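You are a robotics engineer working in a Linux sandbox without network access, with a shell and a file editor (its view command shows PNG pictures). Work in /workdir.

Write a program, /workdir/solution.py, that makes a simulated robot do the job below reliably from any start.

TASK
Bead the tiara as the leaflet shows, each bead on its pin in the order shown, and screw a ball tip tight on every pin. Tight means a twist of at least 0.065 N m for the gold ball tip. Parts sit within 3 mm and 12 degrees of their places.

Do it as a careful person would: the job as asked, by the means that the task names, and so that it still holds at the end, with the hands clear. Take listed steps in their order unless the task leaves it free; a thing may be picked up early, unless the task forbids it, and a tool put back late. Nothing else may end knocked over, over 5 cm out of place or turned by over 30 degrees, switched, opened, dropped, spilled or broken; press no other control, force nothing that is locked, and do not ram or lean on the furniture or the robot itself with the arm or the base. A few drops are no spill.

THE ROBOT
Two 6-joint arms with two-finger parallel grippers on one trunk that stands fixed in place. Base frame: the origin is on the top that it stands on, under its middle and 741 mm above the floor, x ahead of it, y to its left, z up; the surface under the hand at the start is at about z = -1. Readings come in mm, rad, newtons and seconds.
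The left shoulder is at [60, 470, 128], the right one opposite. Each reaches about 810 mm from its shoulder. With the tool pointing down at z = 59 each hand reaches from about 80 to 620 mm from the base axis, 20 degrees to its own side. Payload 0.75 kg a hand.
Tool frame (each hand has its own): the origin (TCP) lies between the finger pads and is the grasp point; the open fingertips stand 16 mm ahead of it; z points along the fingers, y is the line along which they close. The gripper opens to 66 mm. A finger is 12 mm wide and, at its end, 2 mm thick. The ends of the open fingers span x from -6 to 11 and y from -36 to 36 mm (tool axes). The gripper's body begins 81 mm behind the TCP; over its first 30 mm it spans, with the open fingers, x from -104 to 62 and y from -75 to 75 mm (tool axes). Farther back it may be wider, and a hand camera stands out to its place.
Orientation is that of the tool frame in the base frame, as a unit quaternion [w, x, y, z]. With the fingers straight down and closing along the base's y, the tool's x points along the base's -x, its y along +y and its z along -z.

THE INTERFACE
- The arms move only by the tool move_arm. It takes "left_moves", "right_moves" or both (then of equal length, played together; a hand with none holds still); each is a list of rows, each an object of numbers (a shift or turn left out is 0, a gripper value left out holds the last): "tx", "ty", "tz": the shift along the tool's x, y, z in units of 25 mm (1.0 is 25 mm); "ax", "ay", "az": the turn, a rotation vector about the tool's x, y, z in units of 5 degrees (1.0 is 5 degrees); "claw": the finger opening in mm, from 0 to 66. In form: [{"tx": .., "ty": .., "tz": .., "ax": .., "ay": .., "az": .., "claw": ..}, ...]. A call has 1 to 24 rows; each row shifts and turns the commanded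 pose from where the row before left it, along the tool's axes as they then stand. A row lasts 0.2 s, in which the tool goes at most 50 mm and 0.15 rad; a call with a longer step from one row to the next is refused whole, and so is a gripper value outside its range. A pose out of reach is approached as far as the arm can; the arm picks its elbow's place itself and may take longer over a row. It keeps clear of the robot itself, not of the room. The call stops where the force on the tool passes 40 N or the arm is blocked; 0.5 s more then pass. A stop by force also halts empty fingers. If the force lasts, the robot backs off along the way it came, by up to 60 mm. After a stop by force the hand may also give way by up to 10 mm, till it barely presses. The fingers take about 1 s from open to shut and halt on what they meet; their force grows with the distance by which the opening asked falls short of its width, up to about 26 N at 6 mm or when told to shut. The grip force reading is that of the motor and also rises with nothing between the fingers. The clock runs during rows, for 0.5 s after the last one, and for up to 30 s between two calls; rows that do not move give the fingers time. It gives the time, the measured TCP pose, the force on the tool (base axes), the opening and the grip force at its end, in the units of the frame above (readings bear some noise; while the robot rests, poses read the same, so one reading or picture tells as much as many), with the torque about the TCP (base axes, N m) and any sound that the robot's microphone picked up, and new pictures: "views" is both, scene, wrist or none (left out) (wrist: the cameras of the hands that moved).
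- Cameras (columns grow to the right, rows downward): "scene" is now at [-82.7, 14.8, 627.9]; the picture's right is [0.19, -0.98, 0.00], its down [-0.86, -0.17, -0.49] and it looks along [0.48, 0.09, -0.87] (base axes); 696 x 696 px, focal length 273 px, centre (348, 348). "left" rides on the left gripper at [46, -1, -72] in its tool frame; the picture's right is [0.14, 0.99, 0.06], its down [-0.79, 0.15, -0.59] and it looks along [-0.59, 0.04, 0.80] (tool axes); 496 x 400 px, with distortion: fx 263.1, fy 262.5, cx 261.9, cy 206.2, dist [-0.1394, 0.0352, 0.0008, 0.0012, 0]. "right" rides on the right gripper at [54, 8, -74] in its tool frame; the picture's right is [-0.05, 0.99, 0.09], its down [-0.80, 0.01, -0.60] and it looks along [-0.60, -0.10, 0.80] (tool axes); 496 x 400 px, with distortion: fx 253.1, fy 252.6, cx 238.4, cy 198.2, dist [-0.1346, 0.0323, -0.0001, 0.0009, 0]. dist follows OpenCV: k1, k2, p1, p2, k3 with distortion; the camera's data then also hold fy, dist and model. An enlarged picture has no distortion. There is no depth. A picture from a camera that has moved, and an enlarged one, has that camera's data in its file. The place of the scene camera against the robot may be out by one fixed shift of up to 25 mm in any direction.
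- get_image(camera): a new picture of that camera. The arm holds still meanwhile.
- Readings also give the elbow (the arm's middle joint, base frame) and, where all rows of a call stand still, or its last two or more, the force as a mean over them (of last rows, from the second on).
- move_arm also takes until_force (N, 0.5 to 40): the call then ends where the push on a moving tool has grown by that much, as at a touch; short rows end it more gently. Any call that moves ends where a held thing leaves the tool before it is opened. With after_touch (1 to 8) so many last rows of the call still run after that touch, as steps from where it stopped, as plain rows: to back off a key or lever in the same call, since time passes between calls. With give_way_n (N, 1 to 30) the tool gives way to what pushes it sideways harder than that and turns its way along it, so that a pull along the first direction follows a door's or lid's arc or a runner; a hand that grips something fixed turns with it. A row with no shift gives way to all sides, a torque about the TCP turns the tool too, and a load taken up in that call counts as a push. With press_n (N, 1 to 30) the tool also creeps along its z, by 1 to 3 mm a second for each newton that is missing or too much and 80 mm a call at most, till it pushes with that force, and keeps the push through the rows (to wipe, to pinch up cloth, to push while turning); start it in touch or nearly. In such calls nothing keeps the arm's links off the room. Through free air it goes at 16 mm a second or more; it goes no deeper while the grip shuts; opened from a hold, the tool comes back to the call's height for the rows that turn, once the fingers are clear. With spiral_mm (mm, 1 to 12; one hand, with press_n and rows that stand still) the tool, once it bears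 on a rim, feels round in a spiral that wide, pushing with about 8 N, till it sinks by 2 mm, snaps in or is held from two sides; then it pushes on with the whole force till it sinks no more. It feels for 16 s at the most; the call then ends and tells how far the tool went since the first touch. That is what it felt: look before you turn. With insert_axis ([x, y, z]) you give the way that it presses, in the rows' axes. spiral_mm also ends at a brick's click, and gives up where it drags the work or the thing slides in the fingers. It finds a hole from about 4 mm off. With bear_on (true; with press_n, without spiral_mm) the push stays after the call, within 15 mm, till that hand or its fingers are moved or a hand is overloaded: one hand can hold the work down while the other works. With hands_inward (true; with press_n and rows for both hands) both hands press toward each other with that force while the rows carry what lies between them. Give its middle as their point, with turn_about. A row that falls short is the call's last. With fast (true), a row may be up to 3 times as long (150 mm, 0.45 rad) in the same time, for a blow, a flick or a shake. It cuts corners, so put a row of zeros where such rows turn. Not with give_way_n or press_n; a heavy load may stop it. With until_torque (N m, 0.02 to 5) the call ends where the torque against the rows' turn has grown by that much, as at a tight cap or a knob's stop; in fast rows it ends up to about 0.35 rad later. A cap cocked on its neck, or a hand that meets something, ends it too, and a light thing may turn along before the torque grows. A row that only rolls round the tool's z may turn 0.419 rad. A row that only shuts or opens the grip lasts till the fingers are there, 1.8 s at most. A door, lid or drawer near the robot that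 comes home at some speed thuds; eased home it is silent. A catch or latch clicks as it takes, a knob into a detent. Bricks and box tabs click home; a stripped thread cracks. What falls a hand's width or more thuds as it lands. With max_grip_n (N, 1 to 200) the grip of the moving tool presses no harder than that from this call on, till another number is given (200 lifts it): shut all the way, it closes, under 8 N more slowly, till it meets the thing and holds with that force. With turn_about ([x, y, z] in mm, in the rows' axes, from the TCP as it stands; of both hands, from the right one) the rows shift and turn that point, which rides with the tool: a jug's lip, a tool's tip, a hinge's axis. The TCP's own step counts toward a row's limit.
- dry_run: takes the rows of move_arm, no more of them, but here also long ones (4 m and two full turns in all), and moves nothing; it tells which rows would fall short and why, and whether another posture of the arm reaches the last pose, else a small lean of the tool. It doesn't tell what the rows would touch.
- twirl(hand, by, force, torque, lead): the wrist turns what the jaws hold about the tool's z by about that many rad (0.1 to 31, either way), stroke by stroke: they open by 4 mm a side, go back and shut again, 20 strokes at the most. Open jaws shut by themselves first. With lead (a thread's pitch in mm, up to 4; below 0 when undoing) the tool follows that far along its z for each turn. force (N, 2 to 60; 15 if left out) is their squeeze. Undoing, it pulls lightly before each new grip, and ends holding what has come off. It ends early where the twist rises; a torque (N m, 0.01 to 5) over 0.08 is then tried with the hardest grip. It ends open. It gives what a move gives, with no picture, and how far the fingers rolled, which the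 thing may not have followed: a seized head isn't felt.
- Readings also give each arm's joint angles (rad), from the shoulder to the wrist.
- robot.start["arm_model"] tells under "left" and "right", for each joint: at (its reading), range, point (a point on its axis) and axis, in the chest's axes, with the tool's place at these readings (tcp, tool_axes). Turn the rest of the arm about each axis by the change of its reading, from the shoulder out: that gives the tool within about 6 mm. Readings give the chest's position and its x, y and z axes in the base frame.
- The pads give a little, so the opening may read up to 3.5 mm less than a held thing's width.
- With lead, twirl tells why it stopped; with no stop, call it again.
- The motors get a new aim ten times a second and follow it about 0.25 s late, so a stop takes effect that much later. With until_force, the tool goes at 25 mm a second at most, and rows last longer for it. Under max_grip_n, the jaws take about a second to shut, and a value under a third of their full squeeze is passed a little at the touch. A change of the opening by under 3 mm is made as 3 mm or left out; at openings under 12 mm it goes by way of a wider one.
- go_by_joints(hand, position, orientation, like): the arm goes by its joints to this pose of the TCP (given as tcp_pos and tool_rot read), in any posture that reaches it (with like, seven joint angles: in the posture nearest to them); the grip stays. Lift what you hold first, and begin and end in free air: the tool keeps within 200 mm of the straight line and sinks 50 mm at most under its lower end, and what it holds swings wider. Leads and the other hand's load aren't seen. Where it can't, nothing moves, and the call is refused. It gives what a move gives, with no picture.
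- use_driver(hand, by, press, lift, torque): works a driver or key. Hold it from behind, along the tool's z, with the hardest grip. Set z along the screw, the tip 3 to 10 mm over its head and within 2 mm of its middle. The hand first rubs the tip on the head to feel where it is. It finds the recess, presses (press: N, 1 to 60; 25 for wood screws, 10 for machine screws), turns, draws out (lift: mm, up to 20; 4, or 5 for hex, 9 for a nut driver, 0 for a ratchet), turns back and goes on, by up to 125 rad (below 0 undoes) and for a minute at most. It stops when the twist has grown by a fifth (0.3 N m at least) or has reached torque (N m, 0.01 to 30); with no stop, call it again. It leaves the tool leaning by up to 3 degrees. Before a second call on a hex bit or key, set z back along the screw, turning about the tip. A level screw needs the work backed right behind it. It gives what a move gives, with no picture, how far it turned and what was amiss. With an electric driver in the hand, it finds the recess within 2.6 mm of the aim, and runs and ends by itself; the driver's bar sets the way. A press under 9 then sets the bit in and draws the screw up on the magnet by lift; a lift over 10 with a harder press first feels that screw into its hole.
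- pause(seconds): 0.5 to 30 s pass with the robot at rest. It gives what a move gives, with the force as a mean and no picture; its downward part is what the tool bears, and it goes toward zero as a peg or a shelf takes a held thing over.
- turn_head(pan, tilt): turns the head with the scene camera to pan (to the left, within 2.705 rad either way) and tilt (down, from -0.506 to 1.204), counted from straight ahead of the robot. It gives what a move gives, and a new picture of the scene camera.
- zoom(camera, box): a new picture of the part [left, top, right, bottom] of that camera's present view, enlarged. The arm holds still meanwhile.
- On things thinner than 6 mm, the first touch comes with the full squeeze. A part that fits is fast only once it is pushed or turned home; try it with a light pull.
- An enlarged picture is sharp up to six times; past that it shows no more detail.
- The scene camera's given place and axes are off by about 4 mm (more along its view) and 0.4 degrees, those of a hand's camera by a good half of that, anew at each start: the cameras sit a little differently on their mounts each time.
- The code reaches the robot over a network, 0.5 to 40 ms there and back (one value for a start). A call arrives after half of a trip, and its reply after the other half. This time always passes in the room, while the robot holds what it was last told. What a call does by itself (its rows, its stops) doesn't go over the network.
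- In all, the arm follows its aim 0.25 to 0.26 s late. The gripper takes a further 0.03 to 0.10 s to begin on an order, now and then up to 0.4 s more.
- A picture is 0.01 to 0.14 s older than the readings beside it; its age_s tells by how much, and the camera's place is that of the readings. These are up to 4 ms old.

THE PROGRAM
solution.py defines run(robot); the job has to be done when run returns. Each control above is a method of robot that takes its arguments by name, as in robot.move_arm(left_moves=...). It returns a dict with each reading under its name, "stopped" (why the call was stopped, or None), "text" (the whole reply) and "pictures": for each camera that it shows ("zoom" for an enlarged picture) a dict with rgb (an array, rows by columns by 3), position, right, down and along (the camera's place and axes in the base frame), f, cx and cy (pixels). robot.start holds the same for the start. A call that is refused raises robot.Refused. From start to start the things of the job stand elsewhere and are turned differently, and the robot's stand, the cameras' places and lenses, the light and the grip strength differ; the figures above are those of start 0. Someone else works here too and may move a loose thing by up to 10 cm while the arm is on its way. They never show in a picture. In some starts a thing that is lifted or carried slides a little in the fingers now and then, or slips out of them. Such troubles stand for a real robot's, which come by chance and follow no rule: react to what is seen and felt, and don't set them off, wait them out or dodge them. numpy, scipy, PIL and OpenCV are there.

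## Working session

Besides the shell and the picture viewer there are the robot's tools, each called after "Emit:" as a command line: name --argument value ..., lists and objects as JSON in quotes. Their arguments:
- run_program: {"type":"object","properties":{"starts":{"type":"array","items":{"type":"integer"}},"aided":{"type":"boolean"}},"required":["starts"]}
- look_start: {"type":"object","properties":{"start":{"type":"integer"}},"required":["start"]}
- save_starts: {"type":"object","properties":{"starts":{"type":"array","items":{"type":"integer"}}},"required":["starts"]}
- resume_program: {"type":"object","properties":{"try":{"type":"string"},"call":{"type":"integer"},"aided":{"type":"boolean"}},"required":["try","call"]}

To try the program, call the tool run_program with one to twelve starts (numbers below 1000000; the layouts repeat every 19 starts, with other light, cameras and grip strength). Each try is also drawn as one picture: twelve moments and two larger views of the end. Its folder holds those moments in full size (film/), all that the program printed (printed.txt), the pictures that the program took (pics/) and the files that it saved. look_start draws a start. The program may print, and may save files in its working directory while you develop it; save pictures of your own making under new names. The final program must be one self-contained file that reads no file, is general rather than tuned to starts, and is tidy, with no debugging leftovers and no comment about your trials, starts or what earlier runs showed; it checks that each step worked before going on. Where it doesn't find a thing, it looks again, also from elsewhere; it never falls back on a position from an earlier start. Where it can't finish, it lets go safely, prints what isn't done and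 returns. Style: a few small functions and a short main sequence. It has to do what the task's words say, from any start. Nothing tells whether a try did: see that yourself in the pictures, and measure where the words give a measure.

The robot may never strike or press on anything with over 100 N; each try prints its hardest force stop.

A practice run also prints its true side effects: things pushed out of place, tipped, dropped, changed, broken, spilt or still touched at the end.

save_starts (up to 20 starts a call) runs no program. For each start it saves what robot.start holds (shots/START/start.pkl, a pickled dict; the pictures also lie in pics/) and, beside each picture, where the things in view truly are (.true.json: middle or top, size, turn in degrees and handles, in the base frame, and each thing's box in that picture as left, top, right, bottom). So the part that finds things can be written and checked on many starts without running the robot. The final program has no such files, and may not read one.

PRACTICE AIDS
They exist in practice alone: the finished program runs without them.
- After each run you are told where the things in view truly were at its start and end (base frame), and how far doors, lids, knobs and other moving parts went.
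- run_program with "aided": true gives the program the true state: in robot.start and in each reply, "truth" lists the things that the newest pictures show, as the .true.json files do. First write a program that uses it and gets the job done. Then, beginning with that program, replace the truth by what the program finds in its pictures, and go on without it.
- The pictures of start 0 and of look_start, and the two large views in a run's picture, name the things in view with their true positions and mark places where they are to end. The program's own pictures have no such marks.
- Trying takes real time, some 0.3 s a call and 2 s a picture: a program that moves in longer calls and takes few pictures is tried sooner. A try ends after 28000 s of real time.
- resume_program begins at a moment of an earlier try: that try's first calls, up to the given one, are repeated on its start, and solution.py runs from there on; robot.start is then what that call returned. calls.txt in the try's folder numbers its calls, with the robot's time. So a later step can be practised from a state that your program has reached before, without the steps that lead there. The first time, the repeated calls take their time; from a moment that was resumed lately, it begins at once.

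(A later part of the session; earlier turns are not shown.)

View /workdir/pics/a.png

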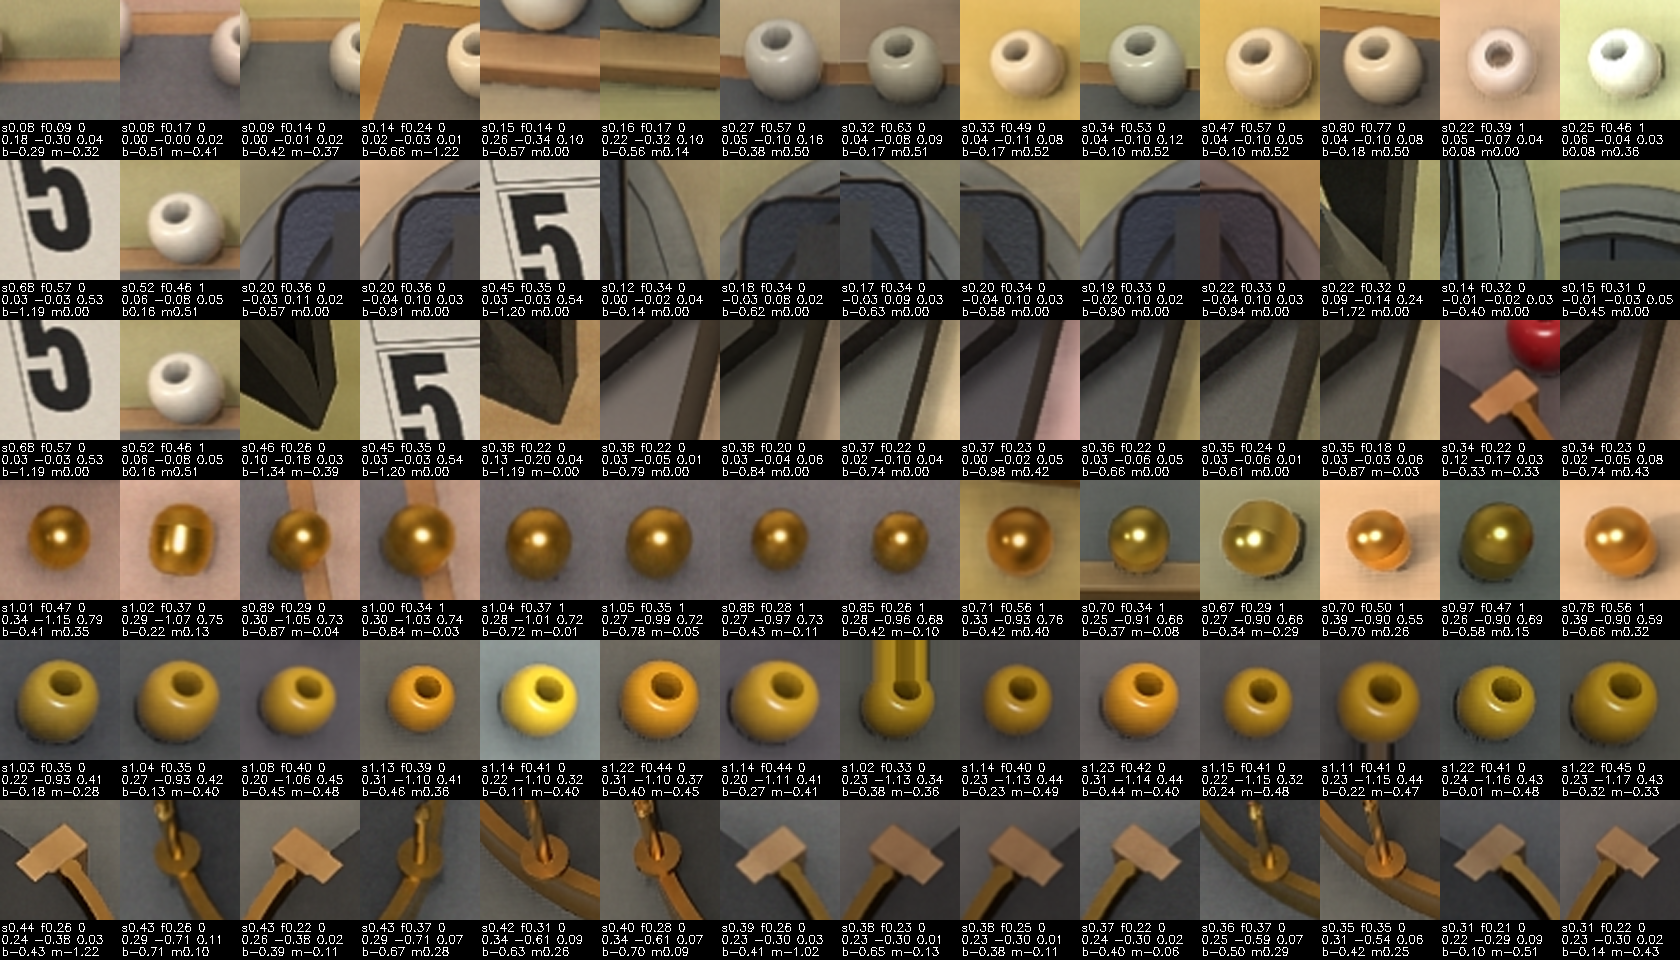

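```bash
cd /workdir && wc -l src/*.py && cat b.sh && cat src/a_geom.py src/b_view.py
```

```text
   94 src/a_geom.py
  134 src/b_view.py
  243 src/c_things.py
  173 src/d_arm.py
  120 src/e_bench.py
  183 src/f_cell.py
  194 src/g_pick.py
  244 src/h_mount.py
   67 src/i_main.py
 1452 total
#!/bin/bash
cd /workdir; cat src/*.py "$@" > solution.py; python3 -c "exec(compile(open('solution.py').read(),'solution.py','exec'))" && wc -l solution.py
"""Bead the tiara as its leaflet shows and screw a ball tip tight on every pin."""
from itertools import product

import cv2
import numpy as np
from scipy.optimize import least_squares
from scipy.spatial.transform import Rotation

UP = np.array([0.0, 0.0, 1.0])


class Setback(Exception):
    """A step did not work out."""


def first(option):
    """Sort key of options that begin with their cost."""
    return option[0]


def best(fits):
    """The one of some (pose, share) fits with the greatest share."""
    return max(fits, key=lambda fit: fit[1])


# ---------------------------------------------------------------- geometry (mm, rad)

def turn(vector):
    return cv2.Rodrigues(np.asarray(vector, float))[0]


def rotvec(R):
    return Rotation.from_matrix(R).as_rotvec()


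def length(v):
    return np.linalg.norm(v, axis=-1)


def unit(v):
    return np.asarray(v, float) / (length(v)[..., None] + 1e-12)


def angle(a, b):
    return np.arctan2(length(np.cross(a, b)), np.dot(a, b))


def level(degrees):
    """Horizontal direction at an angle from x."""
    return np.array([np.cos(np.radians(degrees)), np.sin(np.radians(degrees)), 0.0])


def standing(axis):
    """Axes whose z is the given direction and whose y is level."""
    return turn(UP * np.arctan2(axis[1], axis[0])) @ turn([0, angle(axis, UP), 0])


def pointing_down(yaw, tilt=0.0):
    """Tool axes, fingers down (degrees); a tilt above 0 lifts the camera's side."""
    return turn(UP * np.radians(yaw)) @ np.diag([-1.0, 1.0, -1.0]) @ turn([0, np.radians(tilt), 0])


def lathe(profile, sides=32):
    """Corners of a solid of revolution about z, from its (radius, height) pairs."""
    a = np.arange(sides) * 2 * np.pi / sides
    return np.vstack([np.c_[r * np.cos(a), r * np.sin(a), np.full(sides, z)] for r, z in profile])


def block(*spans, spacing=1e3):
    """Points that fill a box."""
    return np.array(list(product(*[np.linspace(a, b, 2 + int(abs(b - a) / spacing)) for a, b in spans])))


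class Pose:
    """Place and axes of a rigid thing."""

    def __init__(self, p, R=np.eye(3)):
        self.p, self.R = np.array(p, float), R

    def __call__(self, points):
        return np.asarray(points, float) @ self.R.T + self.p

    def __mul__(self, other):
        return Pose(self(other.p), self.R @ other.R)

    def inverse(self):
        return Pose(-self.R.T @ self.p, self.R.T)

    def moved(self, shift, twist=(0, 0, 0)):
        return Pose(self.p + shift, turn(twist) @ self.R)

    @property
    def axis(self):
        return self.R[:, 2]


# ---------------------------------------------------------------- pictures

def contrast(jump, tint):
    """How well a jump in log colour suits an edge; tint weighs red, green, blue and any change."""
    tint = np.asarray(tint, np.float32)
    return (jump * tint[..., :3]).sum(-1) + tint[..., 3] * length(jump)


def hue(colours):
    """Red and blue against green, of a list of log colours."""
    return np.median(colours[:, ::2] - colours[:, 1:2], axis=0)


def camera_of(picture):
    return Pose(picture["position"], turn(rotvec(np.array([picture[k] for k in ("right", "down", "along")]).T)))


def enlarge(robot, name, lens, camera, point, radius):
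    """A view of what lies within a radius of a point, from a camera with the given lens and pose."""
    x, y, depth = camera.inverse()(point)
    at, (k1, k2) = np.array([x, y]) / depth, lens.get("dist", (0, 0))[:2]
    size, spread = np.array(lens["rgb"].shape[1::-1]), min(at @ at, 2.0)
    half = size / 2 / np.clip(size[1] / 2 * depth / (lens["f"] * radius), 1.02, 6)
    middle = np.clip(at * (1 + k1 * spread + k2 * spread ** 2) * lens["f"] + [lens["cx"], lens["cy"]], half, size - half)
    return View(robot.zoom(camera=name, box=np.r_[middle - half, middle + half].tolist())["pictures"]["zoom"], camera)


class View:
    """A picture without distortion, and the pose of its camera."""

    def __init__(self, picture, camera):
        self.camera, self.f, self.centre = camera, picture["f"], np.array([picture["cx"], picture["cy"]]) - 0.5
        self.log = cv2.GaussianBlur(np.log(picture["rgb"].astype(np.float32) + 15), (0, 0), 0.8)
        self.hidden = np.zeros(self.log.shape[:2], np.uint8)

    def project(self, points):
        c = (points - self.camera.p) @ self.camera.R
        return c[..., :2] / np.maximum(c[..., 2:], 1.0) * self.f + self.centre

    def at_height(self, pixel, z):
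        ray = self.camera.R @ np.r_[(pixel - self.centre) / self.f, 1.0]
        return self.camera.p + ray * (z - self.camera.p[2]) / min(ray[2], -1e-3)

    def px_per_mm(self, point):
        return self.f / max((point - self.camera.p) @ self.camera.axis, 1.0)

    def sample(self, image, pixels):
        flat = pixels.astype(np.float32).reshape(len(pixels), -1, 2)
        out = cv2.remap(image, flat[..., 0], flat[..., 1], cv2.INTER_LINEAR, borderMode=cv2.BORDER_REPLICATE)
        return out.reshape(pixels.shape[:-1] + image.shape[2:])

    def shows(self, pixels, margin=2):
        return ((pixels > margin) & (pixels < np.array(self.hidden.shape[::-1]) - 1 - margin)).all(-1)

    def cover(self, mask, solid):
        pixels = self.project(solid[(solid - self.camera.p) @ self.camera.axis > 10])
        if len(pixels) > 2:
            cv2.fillConvexPoly(mask, cv2.convexHull(np.round(np.clip(pixels, -30000, 30000) * 8).astype(np.int32)), 255, shift=3)

    def hide(self, solids):
        """Mark convex solids as blocking the sight."""
        mask = np.zeros_like(self.hidden)
        for solid in solids:
            self.cover(mask, solid)
        self.hidden |= cv2.dilate(mask, np.ones((5, 5), np.uint8))

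    def outline(self, solids, tint, covers=()):
        """Points on the free silhouette of convex solids, each with its outward normal in the picture and its tint."""
        mask, points, normals = self.hidden.copy(), [], []
        for solid in [*solids, *covers]:
            self.cover(mask, solid)
        for solid in solids:
            pixels = self.project(solid)
            ring = cv2.convexHull(pixels.astype(np.float32), returnPoints=False)[:, 0]
            ring = np.r_[ring, ring[0]]
            sides = np.diff(pixels[ring], axis=0)
            run = np.r_[0, np.cumsum(length(sides))]
            count = int(np.clip(run[-1] / 4, 12, 160))
            at = (np.arange(count) + 0.5) * run[-1] / count
            points.append(np.array([np.interp(at, run, solid[ring, k]) for k in range(3)]).T)
            normals.append(unit(sides[np.searchsorted(run, at) - 1][:, ::-1] * [1, -1]))
        points, normals = np.vstack(points), np.vstack(normals)
        pixels = self.project(points)
        free = self.shows(pixels) & (self.sample(mask, pixels + 2.5 * normals) == 0)
        return points[free], normals[free], np.tile(tint, (free.sum(), 1))

    def edges(self, pixels, normals, tints, reach):
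        """For each outline point the offset of the best edge along its normal, and that edge's strength."""
        steps = np.arange(-np.ceil(reach) - 2, np.ceil(reach) + 2.5, 0.5)
        colours = self.sample(self.log, pixels[:, None] + normals[:, None] * steps[:, None])
        strength, steps = np.maximum(contrast(colours[:, :-4] - colours[:, 4:], tints[:, None]), 0), steps[2:-2]
        peak = (strength[:, 1:-1] >= strength[:, :-2]) & (strength[:, 1:-1] >= strength[:, 2:])
        liking = np.sqrt(strength[:, 1:-1]) * peak * np.exp(-0.5 * (steps[1:-1] / reach) ** 2)
        best, each = liking.argmax(1) + 1, np.arange(len(pixels))
        a, b, c = (strength[each, best + k] for k in (-1, 0, 1))
        return steps[best] + 0.25 * np.clip((a - c) / (a - 2 * b + c - 1e-6), -1, 1), b * (liking.max(1) > 0)

    def fit(self, thing, pose, reaches, doubt):
        """Move a thing's pose till its outline lies on edges; also tells the share of it that does.

        reaches are search widths in px; doubt is how far the pose may be out along and about its own axes.
        """
        axes = np.kron(np.eye(2), pose.R)
        total, stiffness, share = np.zeros(6), axes / np.square(doubt) @ axes.T, 0.0
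        for reach in reaches:
            points, normals, tints = thing.outline(self, pose)
            if len(points) < 10:
                return pose, 0.0
            miss, strength = self.edges(self.project(points), normals, tints, reach)
            c = self.camera.inverse()(points)
            slope = np.c_[normals, -(normals * c[:, :2]).sum(1) / c[:, 2]] * (self.f / c[:, 2:]) @ self.camera.R.T
            J, step = np.c_[slope, np.cross(points - pose.p, slope)], np.zeros(6)
            trust = strength ** 2 / (strength ** 2 + 0.05 ** 2)
            for width in (reach, reach / 2, reach / 3):
                weight = trust / (1 + ((miss - J @ step) / width) ** 2) ** 2 / (2 + reach) ** 2
                step = np.linalg.solve(J.T @ (J * weight[:, None]) + stiffness, J.T @ (weight * miss) - stiffness @ total)
            pose, total = pose.moved(step[:3], step[3:]), total + step
            share = np.mean(trust * np.exp(-0.5 * ((miss - J @ step) / (0.45 * reach)) ** 2))
        return pose, share

    def align(self, thing, pose, reach, plane=np.eye(3)[:2]):
        """Shift a thing's pose in a plane, by up to reach mm, to where its outline matches best."""
        points, normals, tints = thing.outline(self, pose)
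        if len(points) < 10:
            return pose
        scale, thin = self.px_per_mm(pose.p), slice(None, None, len(points) // 200 + 1)
        stride = max(1.0, reach * scale / 35)
        smooth, span = cv2.GaussianBlur(self.log, (0, 0), 0.6 * stride), np.arange(-reach, reach, stride / scale)
        shifts = np.array(list(product(span, span))) @ plane
        at, across = self.project(points[thin, None] + shifts), normals[thin, None] * stride
        jump = self.sample(smooth, at - across) - self.sample(smooth, at + across)
        return pose.moved(shifts[(np.tanh(contrast(jump, tints[thin, None]) / 0.25) * self.shows(at)).sum(0).argmax()])
```

```bash
cd /workdir && cat src/c_things.py
```

```text
# ---------------------------------------------------------------- shapes of the things

GOLD = (0.6, 0.3, -0.9, 0.15)
THREAD_START = 2.8  # how far a pin's end goes into a ball tip before the thread takes


def barrel(height, *radii):
    """Profile of a bead, from its radii between the middle and an end."""
    half = list(zip(radii, np.array([0, 0.4, 0.7, 0.9, 1]) * height / 2))
    return half + [(r, -z) for r, z in half[1:]]


# For each kind of part: its profile about its middle, the tint of its edge, and its looks (red and blue against green, shine).
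KINDS = {
    "purple bead": (barrel(19.1, 11, 10.6, 9.4, 7.8, 6.7), (0.2, -0.7, 0.5, 0.25), (0.55, 0.67, 0.25)),
    "red bead": (barrel(16.1, 9, 8.6, 7.6, 6.3, 5.3), (0.7, -0.5, -0.2, 0.25), (1.09, 0.07, 0.42)),
    "white bead": (barrel(13.1, 7.65, 7.35, 6.7, 5.6, 4.5), (0.0, 0.1, 0.5, 0.7), (0.04, -0.07, 0.07)),
    "blue bead": (barrel(19.2, 7, 6.9, 6.55, 6.1, 5.45), (-0.7, 0.1, 0.6, 0.2), (-0.74, 0.37, 0.08)),
    "green bead": (barrel(16.1, 9, 8.6, 7.6, 6.3, 5.3), (-0.5, 0.7, -0.2, 0.25), (-0.67, -0.52, 0.32)),
    "yellow bead": (barrel(13.1, 7.65, 7.35, 6.7, 5.6, 4.5), GOLD, (0.23, -1.16, 0.44)),
    "ball tip": ([(4.5, -7.7), (6.3, -5.2), (7, -2.8), (7, 1.8), (6.3, 4.4), (4.1, 6.8), (1.5, 7.7)], GOLD, (0.27, -0.72, 0.63)),
}


class Kind:
    """Shape of a bead or of a ball tip at the size of the kit."""

    def __init__(self, name, size):
        profile, self.tint, self.looks = KINDS[name]
        self.name, self.is_bead, self.solid = name, name.endswith("bead"), lathe(profile) * size
        self.radius, self.height = self.solid[:, 0].max(), np.ptp(self.solid[:, 2])
        self.reach, self.bore = max(self.radius, self.height / 2), (3.2 if self.is_bead else 2.2) * size

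    def depth(self, axis):
        """How far it reaches below its middle when its axis points that way."""
        return -(self.solid @ standing(axis)[2]).min()

    def rim(self, view, pose, radius):
        """A circle round the hole that faces the camera, if one does."""
        facing = unit(view.camera.p - pose.p) @ pose.axis
        if (abs(facing) if self.is_bead else -facing) > 0.3:
            return pose(lathe([(radius * self.bore, np.sign(facing) * self.height / 2)], 24))

    def crease(self, view, pose):
        """The stretch in sight of the line where a ball tip's dome meets its body."""
        outward = lathe([(1, 0)], 64) @ pose.R.T
        points = pose.p + self.radius * (outward + 0.25 * pose.axis)
        pixels = view.project(points)
        normals = unit((view.project(points + np.cross(outward, pose.axis)) - pixels)[:, ::-1] * [1, -1])
        seen = ((unit(view.camera.p - points) * outward).sum(1) > 0.2) & (view.sample(view.hidden, pixels) == 0)
        return points[seen], normals[seen], np.tile([0, 0, 0, 0.4], (seen.sum(), 1))

    def outline(self, view, pose):
        lines, rim = [view.outline([pose(self.solid)], self.tint)], self.rim(view, pose, 1)
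        if rim is not None:
            rim, outward, tints = view.outline([rim], self.tint)
            lines.append((rim, -outward, tints))
        if not self.is_bead:
            lines.append(self.crease(view, pose))
        return [np.vstack(column) for column in zip(*lines)]

    def marks_show(self, view, pose):
        """Above 0 where hole and crease are seen as they should be at this pose, below 0 where they are missing."""
        score, scale = 0.0, view.px_per_mm(pose.p)
        if self.rim(view, pose, 1) is not None:
            hole, face = (view.sample(view.log, view.project(self.rim(view, pose, radius))[None]).max(2) for radius in (0.6, 1.3))
            score += np.tanh(np.median(face - hole) / 0.3) - 0.4
        points, normals, tints = self.crease(view, pose)
        if not self.is_bead and len(points) > 5:
            miss, strength = view.edges(view.project(points), normals, tints, 0.8 * scale)
            score += np.mean(np.tanh(strength / 0.06) * np.exp(-0.5 * (miss / scale / 0.3) ** 2)) - 0.5
        return score

    def rests(self):
        """The directions in which its axis may point when it lies loose."""
        leans = np.radians([70, 90] if self.is_bead else [83, 106])
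        lying = [level(a) * np.sin(lean) + UP * np.cos(lean) for lean in leans for a in range(0, 360, 15)]
        return np.array([UP] + (lying[:36] if self.is_bead else lying + [-UP]))

    def fit(self, view, pose, doubt, sway):
        """Fit a pose that may be out by so many mm along its axes, and by sway rad."""
        reaches = [reach * view.px_per_mm(pose.p) for reach in (4, 3, 2, 1.5, 1, 0.7, 0.5, 0.4) if reach <= max(doubt)]
        return view.fit(self, pose, reaches, [*doubt, sway, sway, 0.001])

    def colour_shows(self, view, pixel, scale, grey, expected):
        """Whether the colour round a pixel is this kind's; where it is expected, it may be paled by reflections."""
        rings = np.multiply.outer([0, 0.15, 0.3, 0.45, 0.6, 0.7], lathe([(1, 0)], 16)[:, :2])
        colours = view.sample(view.log, pixel + rings * self.radius * scale)
        body, own, white = colours[3:].reshape(-1, 3), self.looks[:2], self.name == "white bead"
        seen = hue(body) - grey
        if expected:
            return length(seen) < 0.38 if white else unit(seen) @ unit(own) > 0.75 and length(seen) > 0.22 * length(own)
        looks = np.r_[seen, 0.4 * (colours[:5, :, 2].max() - np.median(body[:, 2]))]
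        nearest = min(KINDS, key=lambda name: length(looks - KINDS[name][2]))
        bright = not white or np.median(body) > np.median(view.log[::8, ::8].max(2)) - 0.1
        return nearest == self.name and bright and length(looks - self.looks) < 0.15 + 0.35 * length(self.looks)

    def spots(self, view, point, grey, expected):
        """Strength and pixel of each place where the kind shows; point is one at about that distance."""
        scale, ring, rim = view.px_per_mm(point), lathe([(1, 0)], 16)[:, :2], 20
        small = cv2.GaussianBlur(cv2.resize(view.log, None, fx=1 / scale, fy=1 / scale, interpolation=cv2.INTER_AREA), (0, 0), 0.7)
        padded, (rows, columns) = np.pad(small, ((rim, rim), (rim, rim), (0, 0)), "edge"), small.shape[:2]
        inside, outside = ([padded[y:y + rows, x:x + columns] for x, y in np.round(ring * radius + rim).astype(int)]
                           for radius in (0.65 * self.radius, 1.3 * self.reach + 1.5))
        jumps = np.sort([contrast(a - b, self.tint) for a, b in zip(inside, outside)], axis=0)
        score = cv2.GaussianBlur(jumps[2:8].mean(0), (0, 0), 1.2)
        for y, x in np.argwhere((score == cv2.dilate(score, np.ones((15, 15)))) & (score > 0.2)):
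            pixel = (np.array([x, y]) + 0.5) * scale - 0.5
            in_sight = view.shows(pixel, 0.5 * self.radius * scale) and not view.hidden[int(pixel[1]), int(pixel[0])]
            if in_sight and self.colour_shows(view, pixel, scale, grey, expected):
                yield score[y, x], pixel


class Part:
    """A loose part, the close views of it where it lies, and by how much they favour its pose over any other."""

    def __init__(self, kind, point):
        self.kind, self.pose, self.sightings, self.lead = kind, Pose(point), [], 0.0

    def learn(self, view, pixel):
        """Improve the pose by a close view in which the part shows at about a pixel; tells whether its shape is there."""
        kind, rests = self.kind, self.kind.rests()
        start = view.at_height(pixel, self.pose.p[2])
        pose, share = best(kind.fit(view, Pose(start, standing(axis)), [25] * 3, 0.05) for axis in rests)
        if share < 0.3:
            return False
        self.intersect(self.sightings + [(view, pose)])
        starts = [(view, view.at_height(view.project(pose.p), self.pose.p[2])) for view, pose in self.sightings]
        fits = [[(view, *kind.fit(view, Pose(start, standing(axis)), [3] * 3, 0.05)) for view, start in starts] for axis in rests]
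        votes = np.array([sum(share + 0.3 * kind.marks_show(view, pose) for view, pose, share in each) for each in fits])
        votes[0] += 0.04 * len(starts)
        rest = votes.argmax()
        alike = abs(rests @ rests[rest]) if kind.is_bead else rests @ rests[rest]
        self.lead = votes[rest] - votes[alike < 0.8].max()
        self.intersect([(view, kind.fit(view, pose, [2] * 3, 0.2)[0] if rest else Pose(pose.p)) for view, pose, _ in fits[rest]])
        return True

    def intersect(self, sightings):
        """Take the pose that agrees best with those seen in some views; later views count more."""
        rays = [unit(pose.p - view.camera.p) for view, pose in sightings]
        weights = [(np.eye(3) - 0.99 * np.outer(ray, ray)) * 2 ** i for i, ray in enumerate(rays)]
        middle = np.linalg.solve(sum(weights), sum(weight @ pose.p for weight, (_, pose) in zip(weights, sightings)))
        self.pose, self.sightings = Pose(middle, standing(unit(sum(pose.axis for _, pose in sightings)))), sightings


class Pin:
    """A pin of the tiara and the kinds that are on it, from the band up."""

    def __init__(self, name, bearing, top):
        self.name, self.foot, self.top, self.stack = name, -68 * level(-bearing) + UP * 18.5, top, []


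class Tiara:
    """The band with its pins, held round a disc in the middle of the board."""

    def __init__(self):
        self.size, self.pose = 1.0, Pose([290, 15, 5])
        self.pins = [Pin(*pin) for pin in (("left outer", 68.1, 42.2), ("left inner", 33.9, 52.6), ("centre", 0, 91.5),
                                           ("right inner", -33.9, 52.6), ("right outer", -68.1, 42.2))]

    def end(self, pin):
        return self.pose(np.r_[pin.foot[:2], pin.top] * self.size)

    def seat(self, pin, place, kind=None):
        """Where the middle of the part at a place up a pin belongs."""
        kind = kind or pin.stack[place]
        if kind.is_bead:
            return self.pose(pin.foot * self.size) + UP * (sum(below.height for below in pin.stack[:place]) + kind.height / 2)
        return self.end(pin) + UP * (kind.height / 2 - THREAD_START * self.size)

    def pull(self, pin, seen):
        """Bring a pin under a point; the band turns round its disc more easily than it slides."""
        before, after = self.end(pin) - self.pose.p, seen - self.pose.p
        self.pose = self.pose.moved(0, UP * np.cross(before, after)[2] / (before[:2] @ after[:2]))
        self.pose = self.pose.moved((seen - self.end(pin)) * [1, 1, 0])

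    def worn(self):
        """Solids a little larger than the parts on the pins."""
        return [kind.solid * 1.1 + self.seat(pin, i) for pin in self.pins for i, kind in enumerate(pin.stack)]

    def grey(self, view, pose):
        """The hue of the board round the band."""
        pixels = view.project(pose(lathe([(85, 0), (95, 0)]) * self.size))
        return hue(view.sample(view.log, pixels[view.shows(pixels) & (view.sample(view.hidden, pixels) == 0)]))

    def outline(self, view, pose):
        eye, solids = pose.inverse()(view.camera.p) / self.size, []
        for pin in self.pins:
            rise = pin.top - pin.foot[2]
            solids += [lathe([(4.7, 0), (4.7, -3.8)], 20) + pin.foot, lathe([(1.55, 0), (1.55, rise - 2), (0.7, rise)], 12) + pin.foot]
        for start in range(-120, 120, 8):
            wall = [(70.2, 0)] if eye @ -level(start + 4) > 70 else []
            solids.append(np.array([-r * level(a) + UP * z for a in (start, start + 8) for r, z in [(65.8, 14.6), (70.2, 14.6)] + wall]))
        return view.outline([pose(solid * self.size) for solid in solids], GOLD, [(pose * self.pose.inverse())(solid) for solid in self.worn()])


class Thread:
    """The bright threaded stretch of a pin; its pose is that of the pin's end."""

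    def __init__(self, size):
        self.solid = lathe([(1.65, -5.4), (1.65, -2.1), (0.8, -0.4)], 20) * size

    def outline(self, view, pose):
        return view.outline([pose(self.solid)], (0.7, 0.4, -0.6, 0.0))


class Leaflet:
    """The leaning card behind the board; its pose is that of the middle of its foot."""

    half_width, height, lean = 210, 260, 0.577

    def __init__(self):
        self.pose, corners = Pose([500, 0, 0]), block((0, 0), (-self.half_width, self.half_width), (0, self.height), spacing=30)
        self.solid = corners + np.outer(corners[:, 2], [self.lean, 0, 0])

    def outline(self, view, pose):
        return view.outline([pose(self.solid)], (0.0, 0.1, 0.4, 0.3))


class Fingers:
    """The two fingers at an opening, in the tool's axes."""

    END = np.array([[8.2, 0, 15], [8.2, 1.7, 15], [-1.6, 0, 15], [-1.6, 1.7, 15]])
    ROOT = np.array([[15.4, 3, -20], [15.4, 16.5, -20], [-13.5, 3.1, -20], [-13.5, 16.5, -20]])

    def __init__(self, opening):
        self.opening = opening

    def both(self, points):
        return [(points + [0, self.opening / 2, 0]) * [1, side, 1] for side in (1, -1)]

    def cut(self, z):
        return self.END + (self.ROOT - self.END) * (15 - z) / 35

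    def solids(self):
        return self.both(np.vstack([self.END, self.cut(-55)])) + self.both(block((-24, 32), (5, 45), (-36, -55)))

    def outline(self, view, pose):
        line = view.outline([pose(solid) for solid in self.both(np.vstack([self.END, self.ROOT]))], (-0.33, -0.33, -0.33, 0.1))
        near_end = pose.inverse()(line[0])[:, 2] > -12
        return [column[near_end] for column in line]
```

```bash
cd /workdir && cat src/d_arm.py
```

```text
# ---------------------------------------------------------------- the arms

SIX = [0, 1, 3, 4, 5, 6]  # which of the seven readings belong to real joints
PARK = {"left": (170, 390, 170), "right": (192, -445, 170)}
WAYPOINTS = np.array([(230, 200, 170), (130, 200, 170), (200, 280, 70)])


class Chain:
    """Kinematics of one arm whose joints read short by the given offsets."""

    def __init__(self, start, side, offsets=0.0):
        model, chest = start["arm_model"][side], UP * start["chest position"][2]
        self.at, self.limits = np.array(model["at"])[SIX] - offsets, np.array(model["range"])[SIX]
        self.points, self.axes = np.array(model["point"])[SIX] + chest, unit(np.array(model["axis"])[SIX])
        self.tool = Pose(model["tcp"] + chest, turn(rotvec(np.array(model["tool_axes"]).T)))
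        self.shoulder, self.sense = self.points[1], np.sign(self.axes[5] @ self.tool.axis)

    def forward(self, q):
        """The tool's pose and its Jacobian."""
        R, shift, axes, points = np.eye(3), np.zeros(3), [], []
        for axis, point, change in zip(self.axes, self.points, q - self.at):
            axes.append(R @ axis)
            points.append(R @ point + shift)
            R = R @ turn(axis * change)
            shift = points[-1] - R @ point
        tool, axes = Pose(shift, R) * self.tool, np.array(axes)
        return tool, np.vstack([np.cross(axes, tool.p - np.array(points)).T, axes.T])

    def pose(self, q):
        return self.forward(q)[0]

    def elbow(self, q):
        swing, lean = (turn(axis * change) for axis, change in zip(self.axes[:2], q - self.at))
        return self.shoulder + swing @ lean @ (self.points[2] - self.shoulder)

    def inverse(self, goal, spare=0.0):
        """Joint angles for a pose of the tool, or None where it is not reached with so many rad to spare."""
        wrist, home = goal.p - goal.axis * length(self.tool.p - self.points[4]) - self.shoulder, self.points[4] - self.shoulder
        if not 200 < length(wrist) < 600:
            return None
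        swing = (np.arctan2(wrist[1], wrist[0]) - np.arctan2(home[1], home[0])) * self.axes[0, 2]
        q = np.array([self.at[0] + swing, 0.2, 1.4, 0.0, 1.5, 0.0])
        between = self.pose(q).R.T @ goal.R
        q[5] = np.arctan2(between[1, 0] - between[0, 1], between[0, 0] + between[1, 1]) * self.sense
        for _ in range(25):
            tool, J = self.forward(q)
            step = np.linalg.solve(J, np.r_[goal.p - tool.p, rotvec(goal.R @ tool.R.T)])
            q += step * min(1, 0.4 / (abs(step).max() + 1e-12))
            if abs(step).max() < 1e-4:
                q[5] = (q[5] + np.pi) % (2 * np.pi) - np.pi
                room = min(*q - self.limits[:, 0], *self.limits[:, 1] - q, q[2] - 0.48, 1.73 - abs(q[3]), q[4] - 0.27)
                return q if room > 0.05 + spare else None
        return None


class Arm:
    """One arm with its hand and camera; it moves along joint paths and allows for the joints' friction."""

    def __init__(self, robot, side):
        self.robot, self.side, self.lens = robot, side, robot.start["pictures"][side]
        self.nominal = self.chain = Chain(robot.start, side)
        self.read(robot.start)
        self.aim, self.eye = self.q, self.tool.inverse() * camera_of(self.lens)
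        self.held, self.grey, outward = None, np.zeros(2), [1, 1 if side == "left" else -1, 1]
        self.park, *self.waypoints = (self.nominal.inverse(Pose(point, pointing_down(0))) for point in [PARK[side], *WAYPOINTS * outward])

    @property
    def tool(self):
        return self.chain.pose(self.q)

    def cloud(self, opening, laden=False):
        """Points on the hand in the tool's axes, and the margin that each needs."""
        fingers, across = Fingers(opening), np.linspace(0, 1, 3)[:, None, None]
        sections = np.array([fingers.cut(z) for z in range(15, -40, -5)])
        sections = (sections[:, :2].reshape(-1, 3) * across + sections[:, 2:].reshape(-1, 3) * (1 - across)).reshape(-1, 3)
        points = np.vstack([*fingers.both(sections), *fingers.both(block((-24, 32), (4, 28), (-36, -62), spacing=20)),
                            block((-24, 27), (-76, 76), (-64, -100), spacing=20), block((-104, -45), (-25, 25), (-86, -145), spacing=26),
                            self.eye(block((-14, 14), (-14, 14), (-28, 2), spacing=16)), block((-36, 36), (-36, 36), (-115, -235), spacing=40)])
        if laden and self.held:
            points = np.vstack([points, self.held.pose(self.held.kind.solid[::4])])
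        return points, 0.5 + 0.07 * np.maximum(15 - points[:, 2], 0)

    def raised(self, q, rise):
        """Joint angles with the hand higher by that much: straight up, or else swung up at the shoulder."""
        tool, J = self.chain.forward(q)
        above = self.chain.inverse(tool.moved(UP * rise))
        if above is not None and abs(above - q).max() < 1.2:
            return above
        return q + np.eye(6)[1] * rise * np.sign(J[2, 1]) / max(abs(J[2, 1]), 250)

    def read(self, reply):
        """Take the joint angles that agree best with all readings of a reply."""
        q = np.array(reply[self.side + "_joint angles"])[SIX]
        tool, J = self.nominal.forward(q)
        axes = Rotation.from_quat(np.roll(reply[self.side + "_tool_rot"], -1)).as_matrix()
        weight = 1 / np.repeat([0.15, 0.001], 3)
        miss = np.r_[reply[self.side + "_tcp_pos"] - tool.p, rotvec(axes @ tool.R.T)] * weight
        self.q = q + np.linalg.lstsq(np.vstack([J * weight[:, None], np.eye(6) / 0.0006]), np.r_[miss, np.zeros(6)], rcond=None)[0]
        self.opening, self.reply = reply[self.side + "_gripper_width"], reply

    def slack(self, q):
        """By how much the command has to lead each joint: its sag and its friction."""
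        reach = length((self.nominal.pose(q).p - self.nominal.shoulder)[:2])
        return np.array([0, 15 - 0.062 * reach, 0, 0, 0, 0]) / 1e3, np.array([1.2, 2.5 + 0.023 * reach, 6.5, 3.5, 2.5, 2]) / 1e3

    def rows(self, a, b, speed):
        """Rows of move_arm that take the command from joint angles a to b."""
        for count in range(1, 200):
            poses = [self.nominal.pose(q) for q in np.linspace(a, b, count + 1)]
            steps = [before.inverse() * after for before, after in zip(poses, poses[1:])]
            steps = np.array([np.r_[step.p / 25, np.degrees(rotvec(step.R)) / 5] for step in steps])
            if length(steps[:, :3]).max() * 25 < speed * 0.2 and length(steps[:, 3:]).max() < 1.6:
                break
        return [dict(zip(("tx", "ty", "tz", "ax", "ay", "az"), step.tolist())) for step in steps]

    def play(self, rows, **options):
        """Run rows; tells whether a twist that was asked for ended them."""
        for i in range(0, len(rows), 24):
            self.read(self.robot.move_arm(**{self.side + "_moves": rows[i:i + 24]}, **options))
            if self.reply["stopped"]:
                self.aim = self.q
                if "torque grew" not in self.reply["stopped"]:
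                    raise Setback(f"the {self.side} arm was {self.reply['stopped']}")
                return True
        return False

    def follow(self, path, speed=200, opening=None, touching=False):
        """Move through a list of joint angles; the fingers go to the given opening meanwhile."""
        before = last = self.q
        lag, rows = self.aim - self.q, []
        for goal in path:
            sag, friction = self.slack(goal)
            way = np.where(abs(goal - last) > 8e-4, np.sign(goal - last), 0)
            lag = np.where(way != 0, sag + way * friction, lag)
            for aim, pace in [(last + lag, 200)] * (speed < 100) + [(goal + lag, speed)]:
                rows, self.aim = rows + self.rows(self.aim, aim, pace), aim
            before, last = last, goal
        if opening is not None:
            rows[0]["claw"] = float(opening)
        self.play(rows + [{}])
        if not touching:
            likely = np.where((self.q - before) * way > 0.003, lag, np.clip(self.aim - self.q, sag - friction, sag + friction))
            self.aim = self.aim + (self.q + likely - self.aim) * (0.5 if speed < 100 else 0.9)

    def glide(self, goal, speed=50, **options):
        """Move the tool straight to a pose nearby."""
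        now = self.tool
        twist, count = rotvec(goal.R @ now.R.T), 1 + int(length(goal.p - now.p) / 40)
        path = [self.chain.inverse(now.moved((goal.p - now.p) * t, twist * t)) for t in np.arange(1, count + 1) / count]
        if any(q is None or abs(q[5] - self.q[5]) > np.pi for q in path):
            raise Setback(f"a pose is out of the {self.side} arm's reach")
        self.follow(path, speed, **options)

    def rise(self, height):
        self.glide(self.tool.moved(UP * height))

    def roll(self, by, **options):
        """Turn the hand about the tool's z; tells how far it got and whether the twist stopped it."""
        count, before = 1 + int(abs(by) / 0.28), self.q[5]
        self.aim = self.aim + np.eye(6)[5] * by * self.chain.sense
        stopped = self.play([{"az": float(np.degrees(by / count) / 5)}] * count, **options)
        return (self.q[5] - before) * self.chain.sense, stopped

    def grip(self, opening):
        self.play([{"claw": float(opening)}])

    def look(self, point, radius):
        """A view of what lies round a point, with the fingers marked as hiding."""
        view = enlarge(self.robot, self.side, self.lens, self.tool * self.eye, point, radius)
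        view.hide(self.tool(solid) for solid in Fingers(self.opening).solids())
        return view
```

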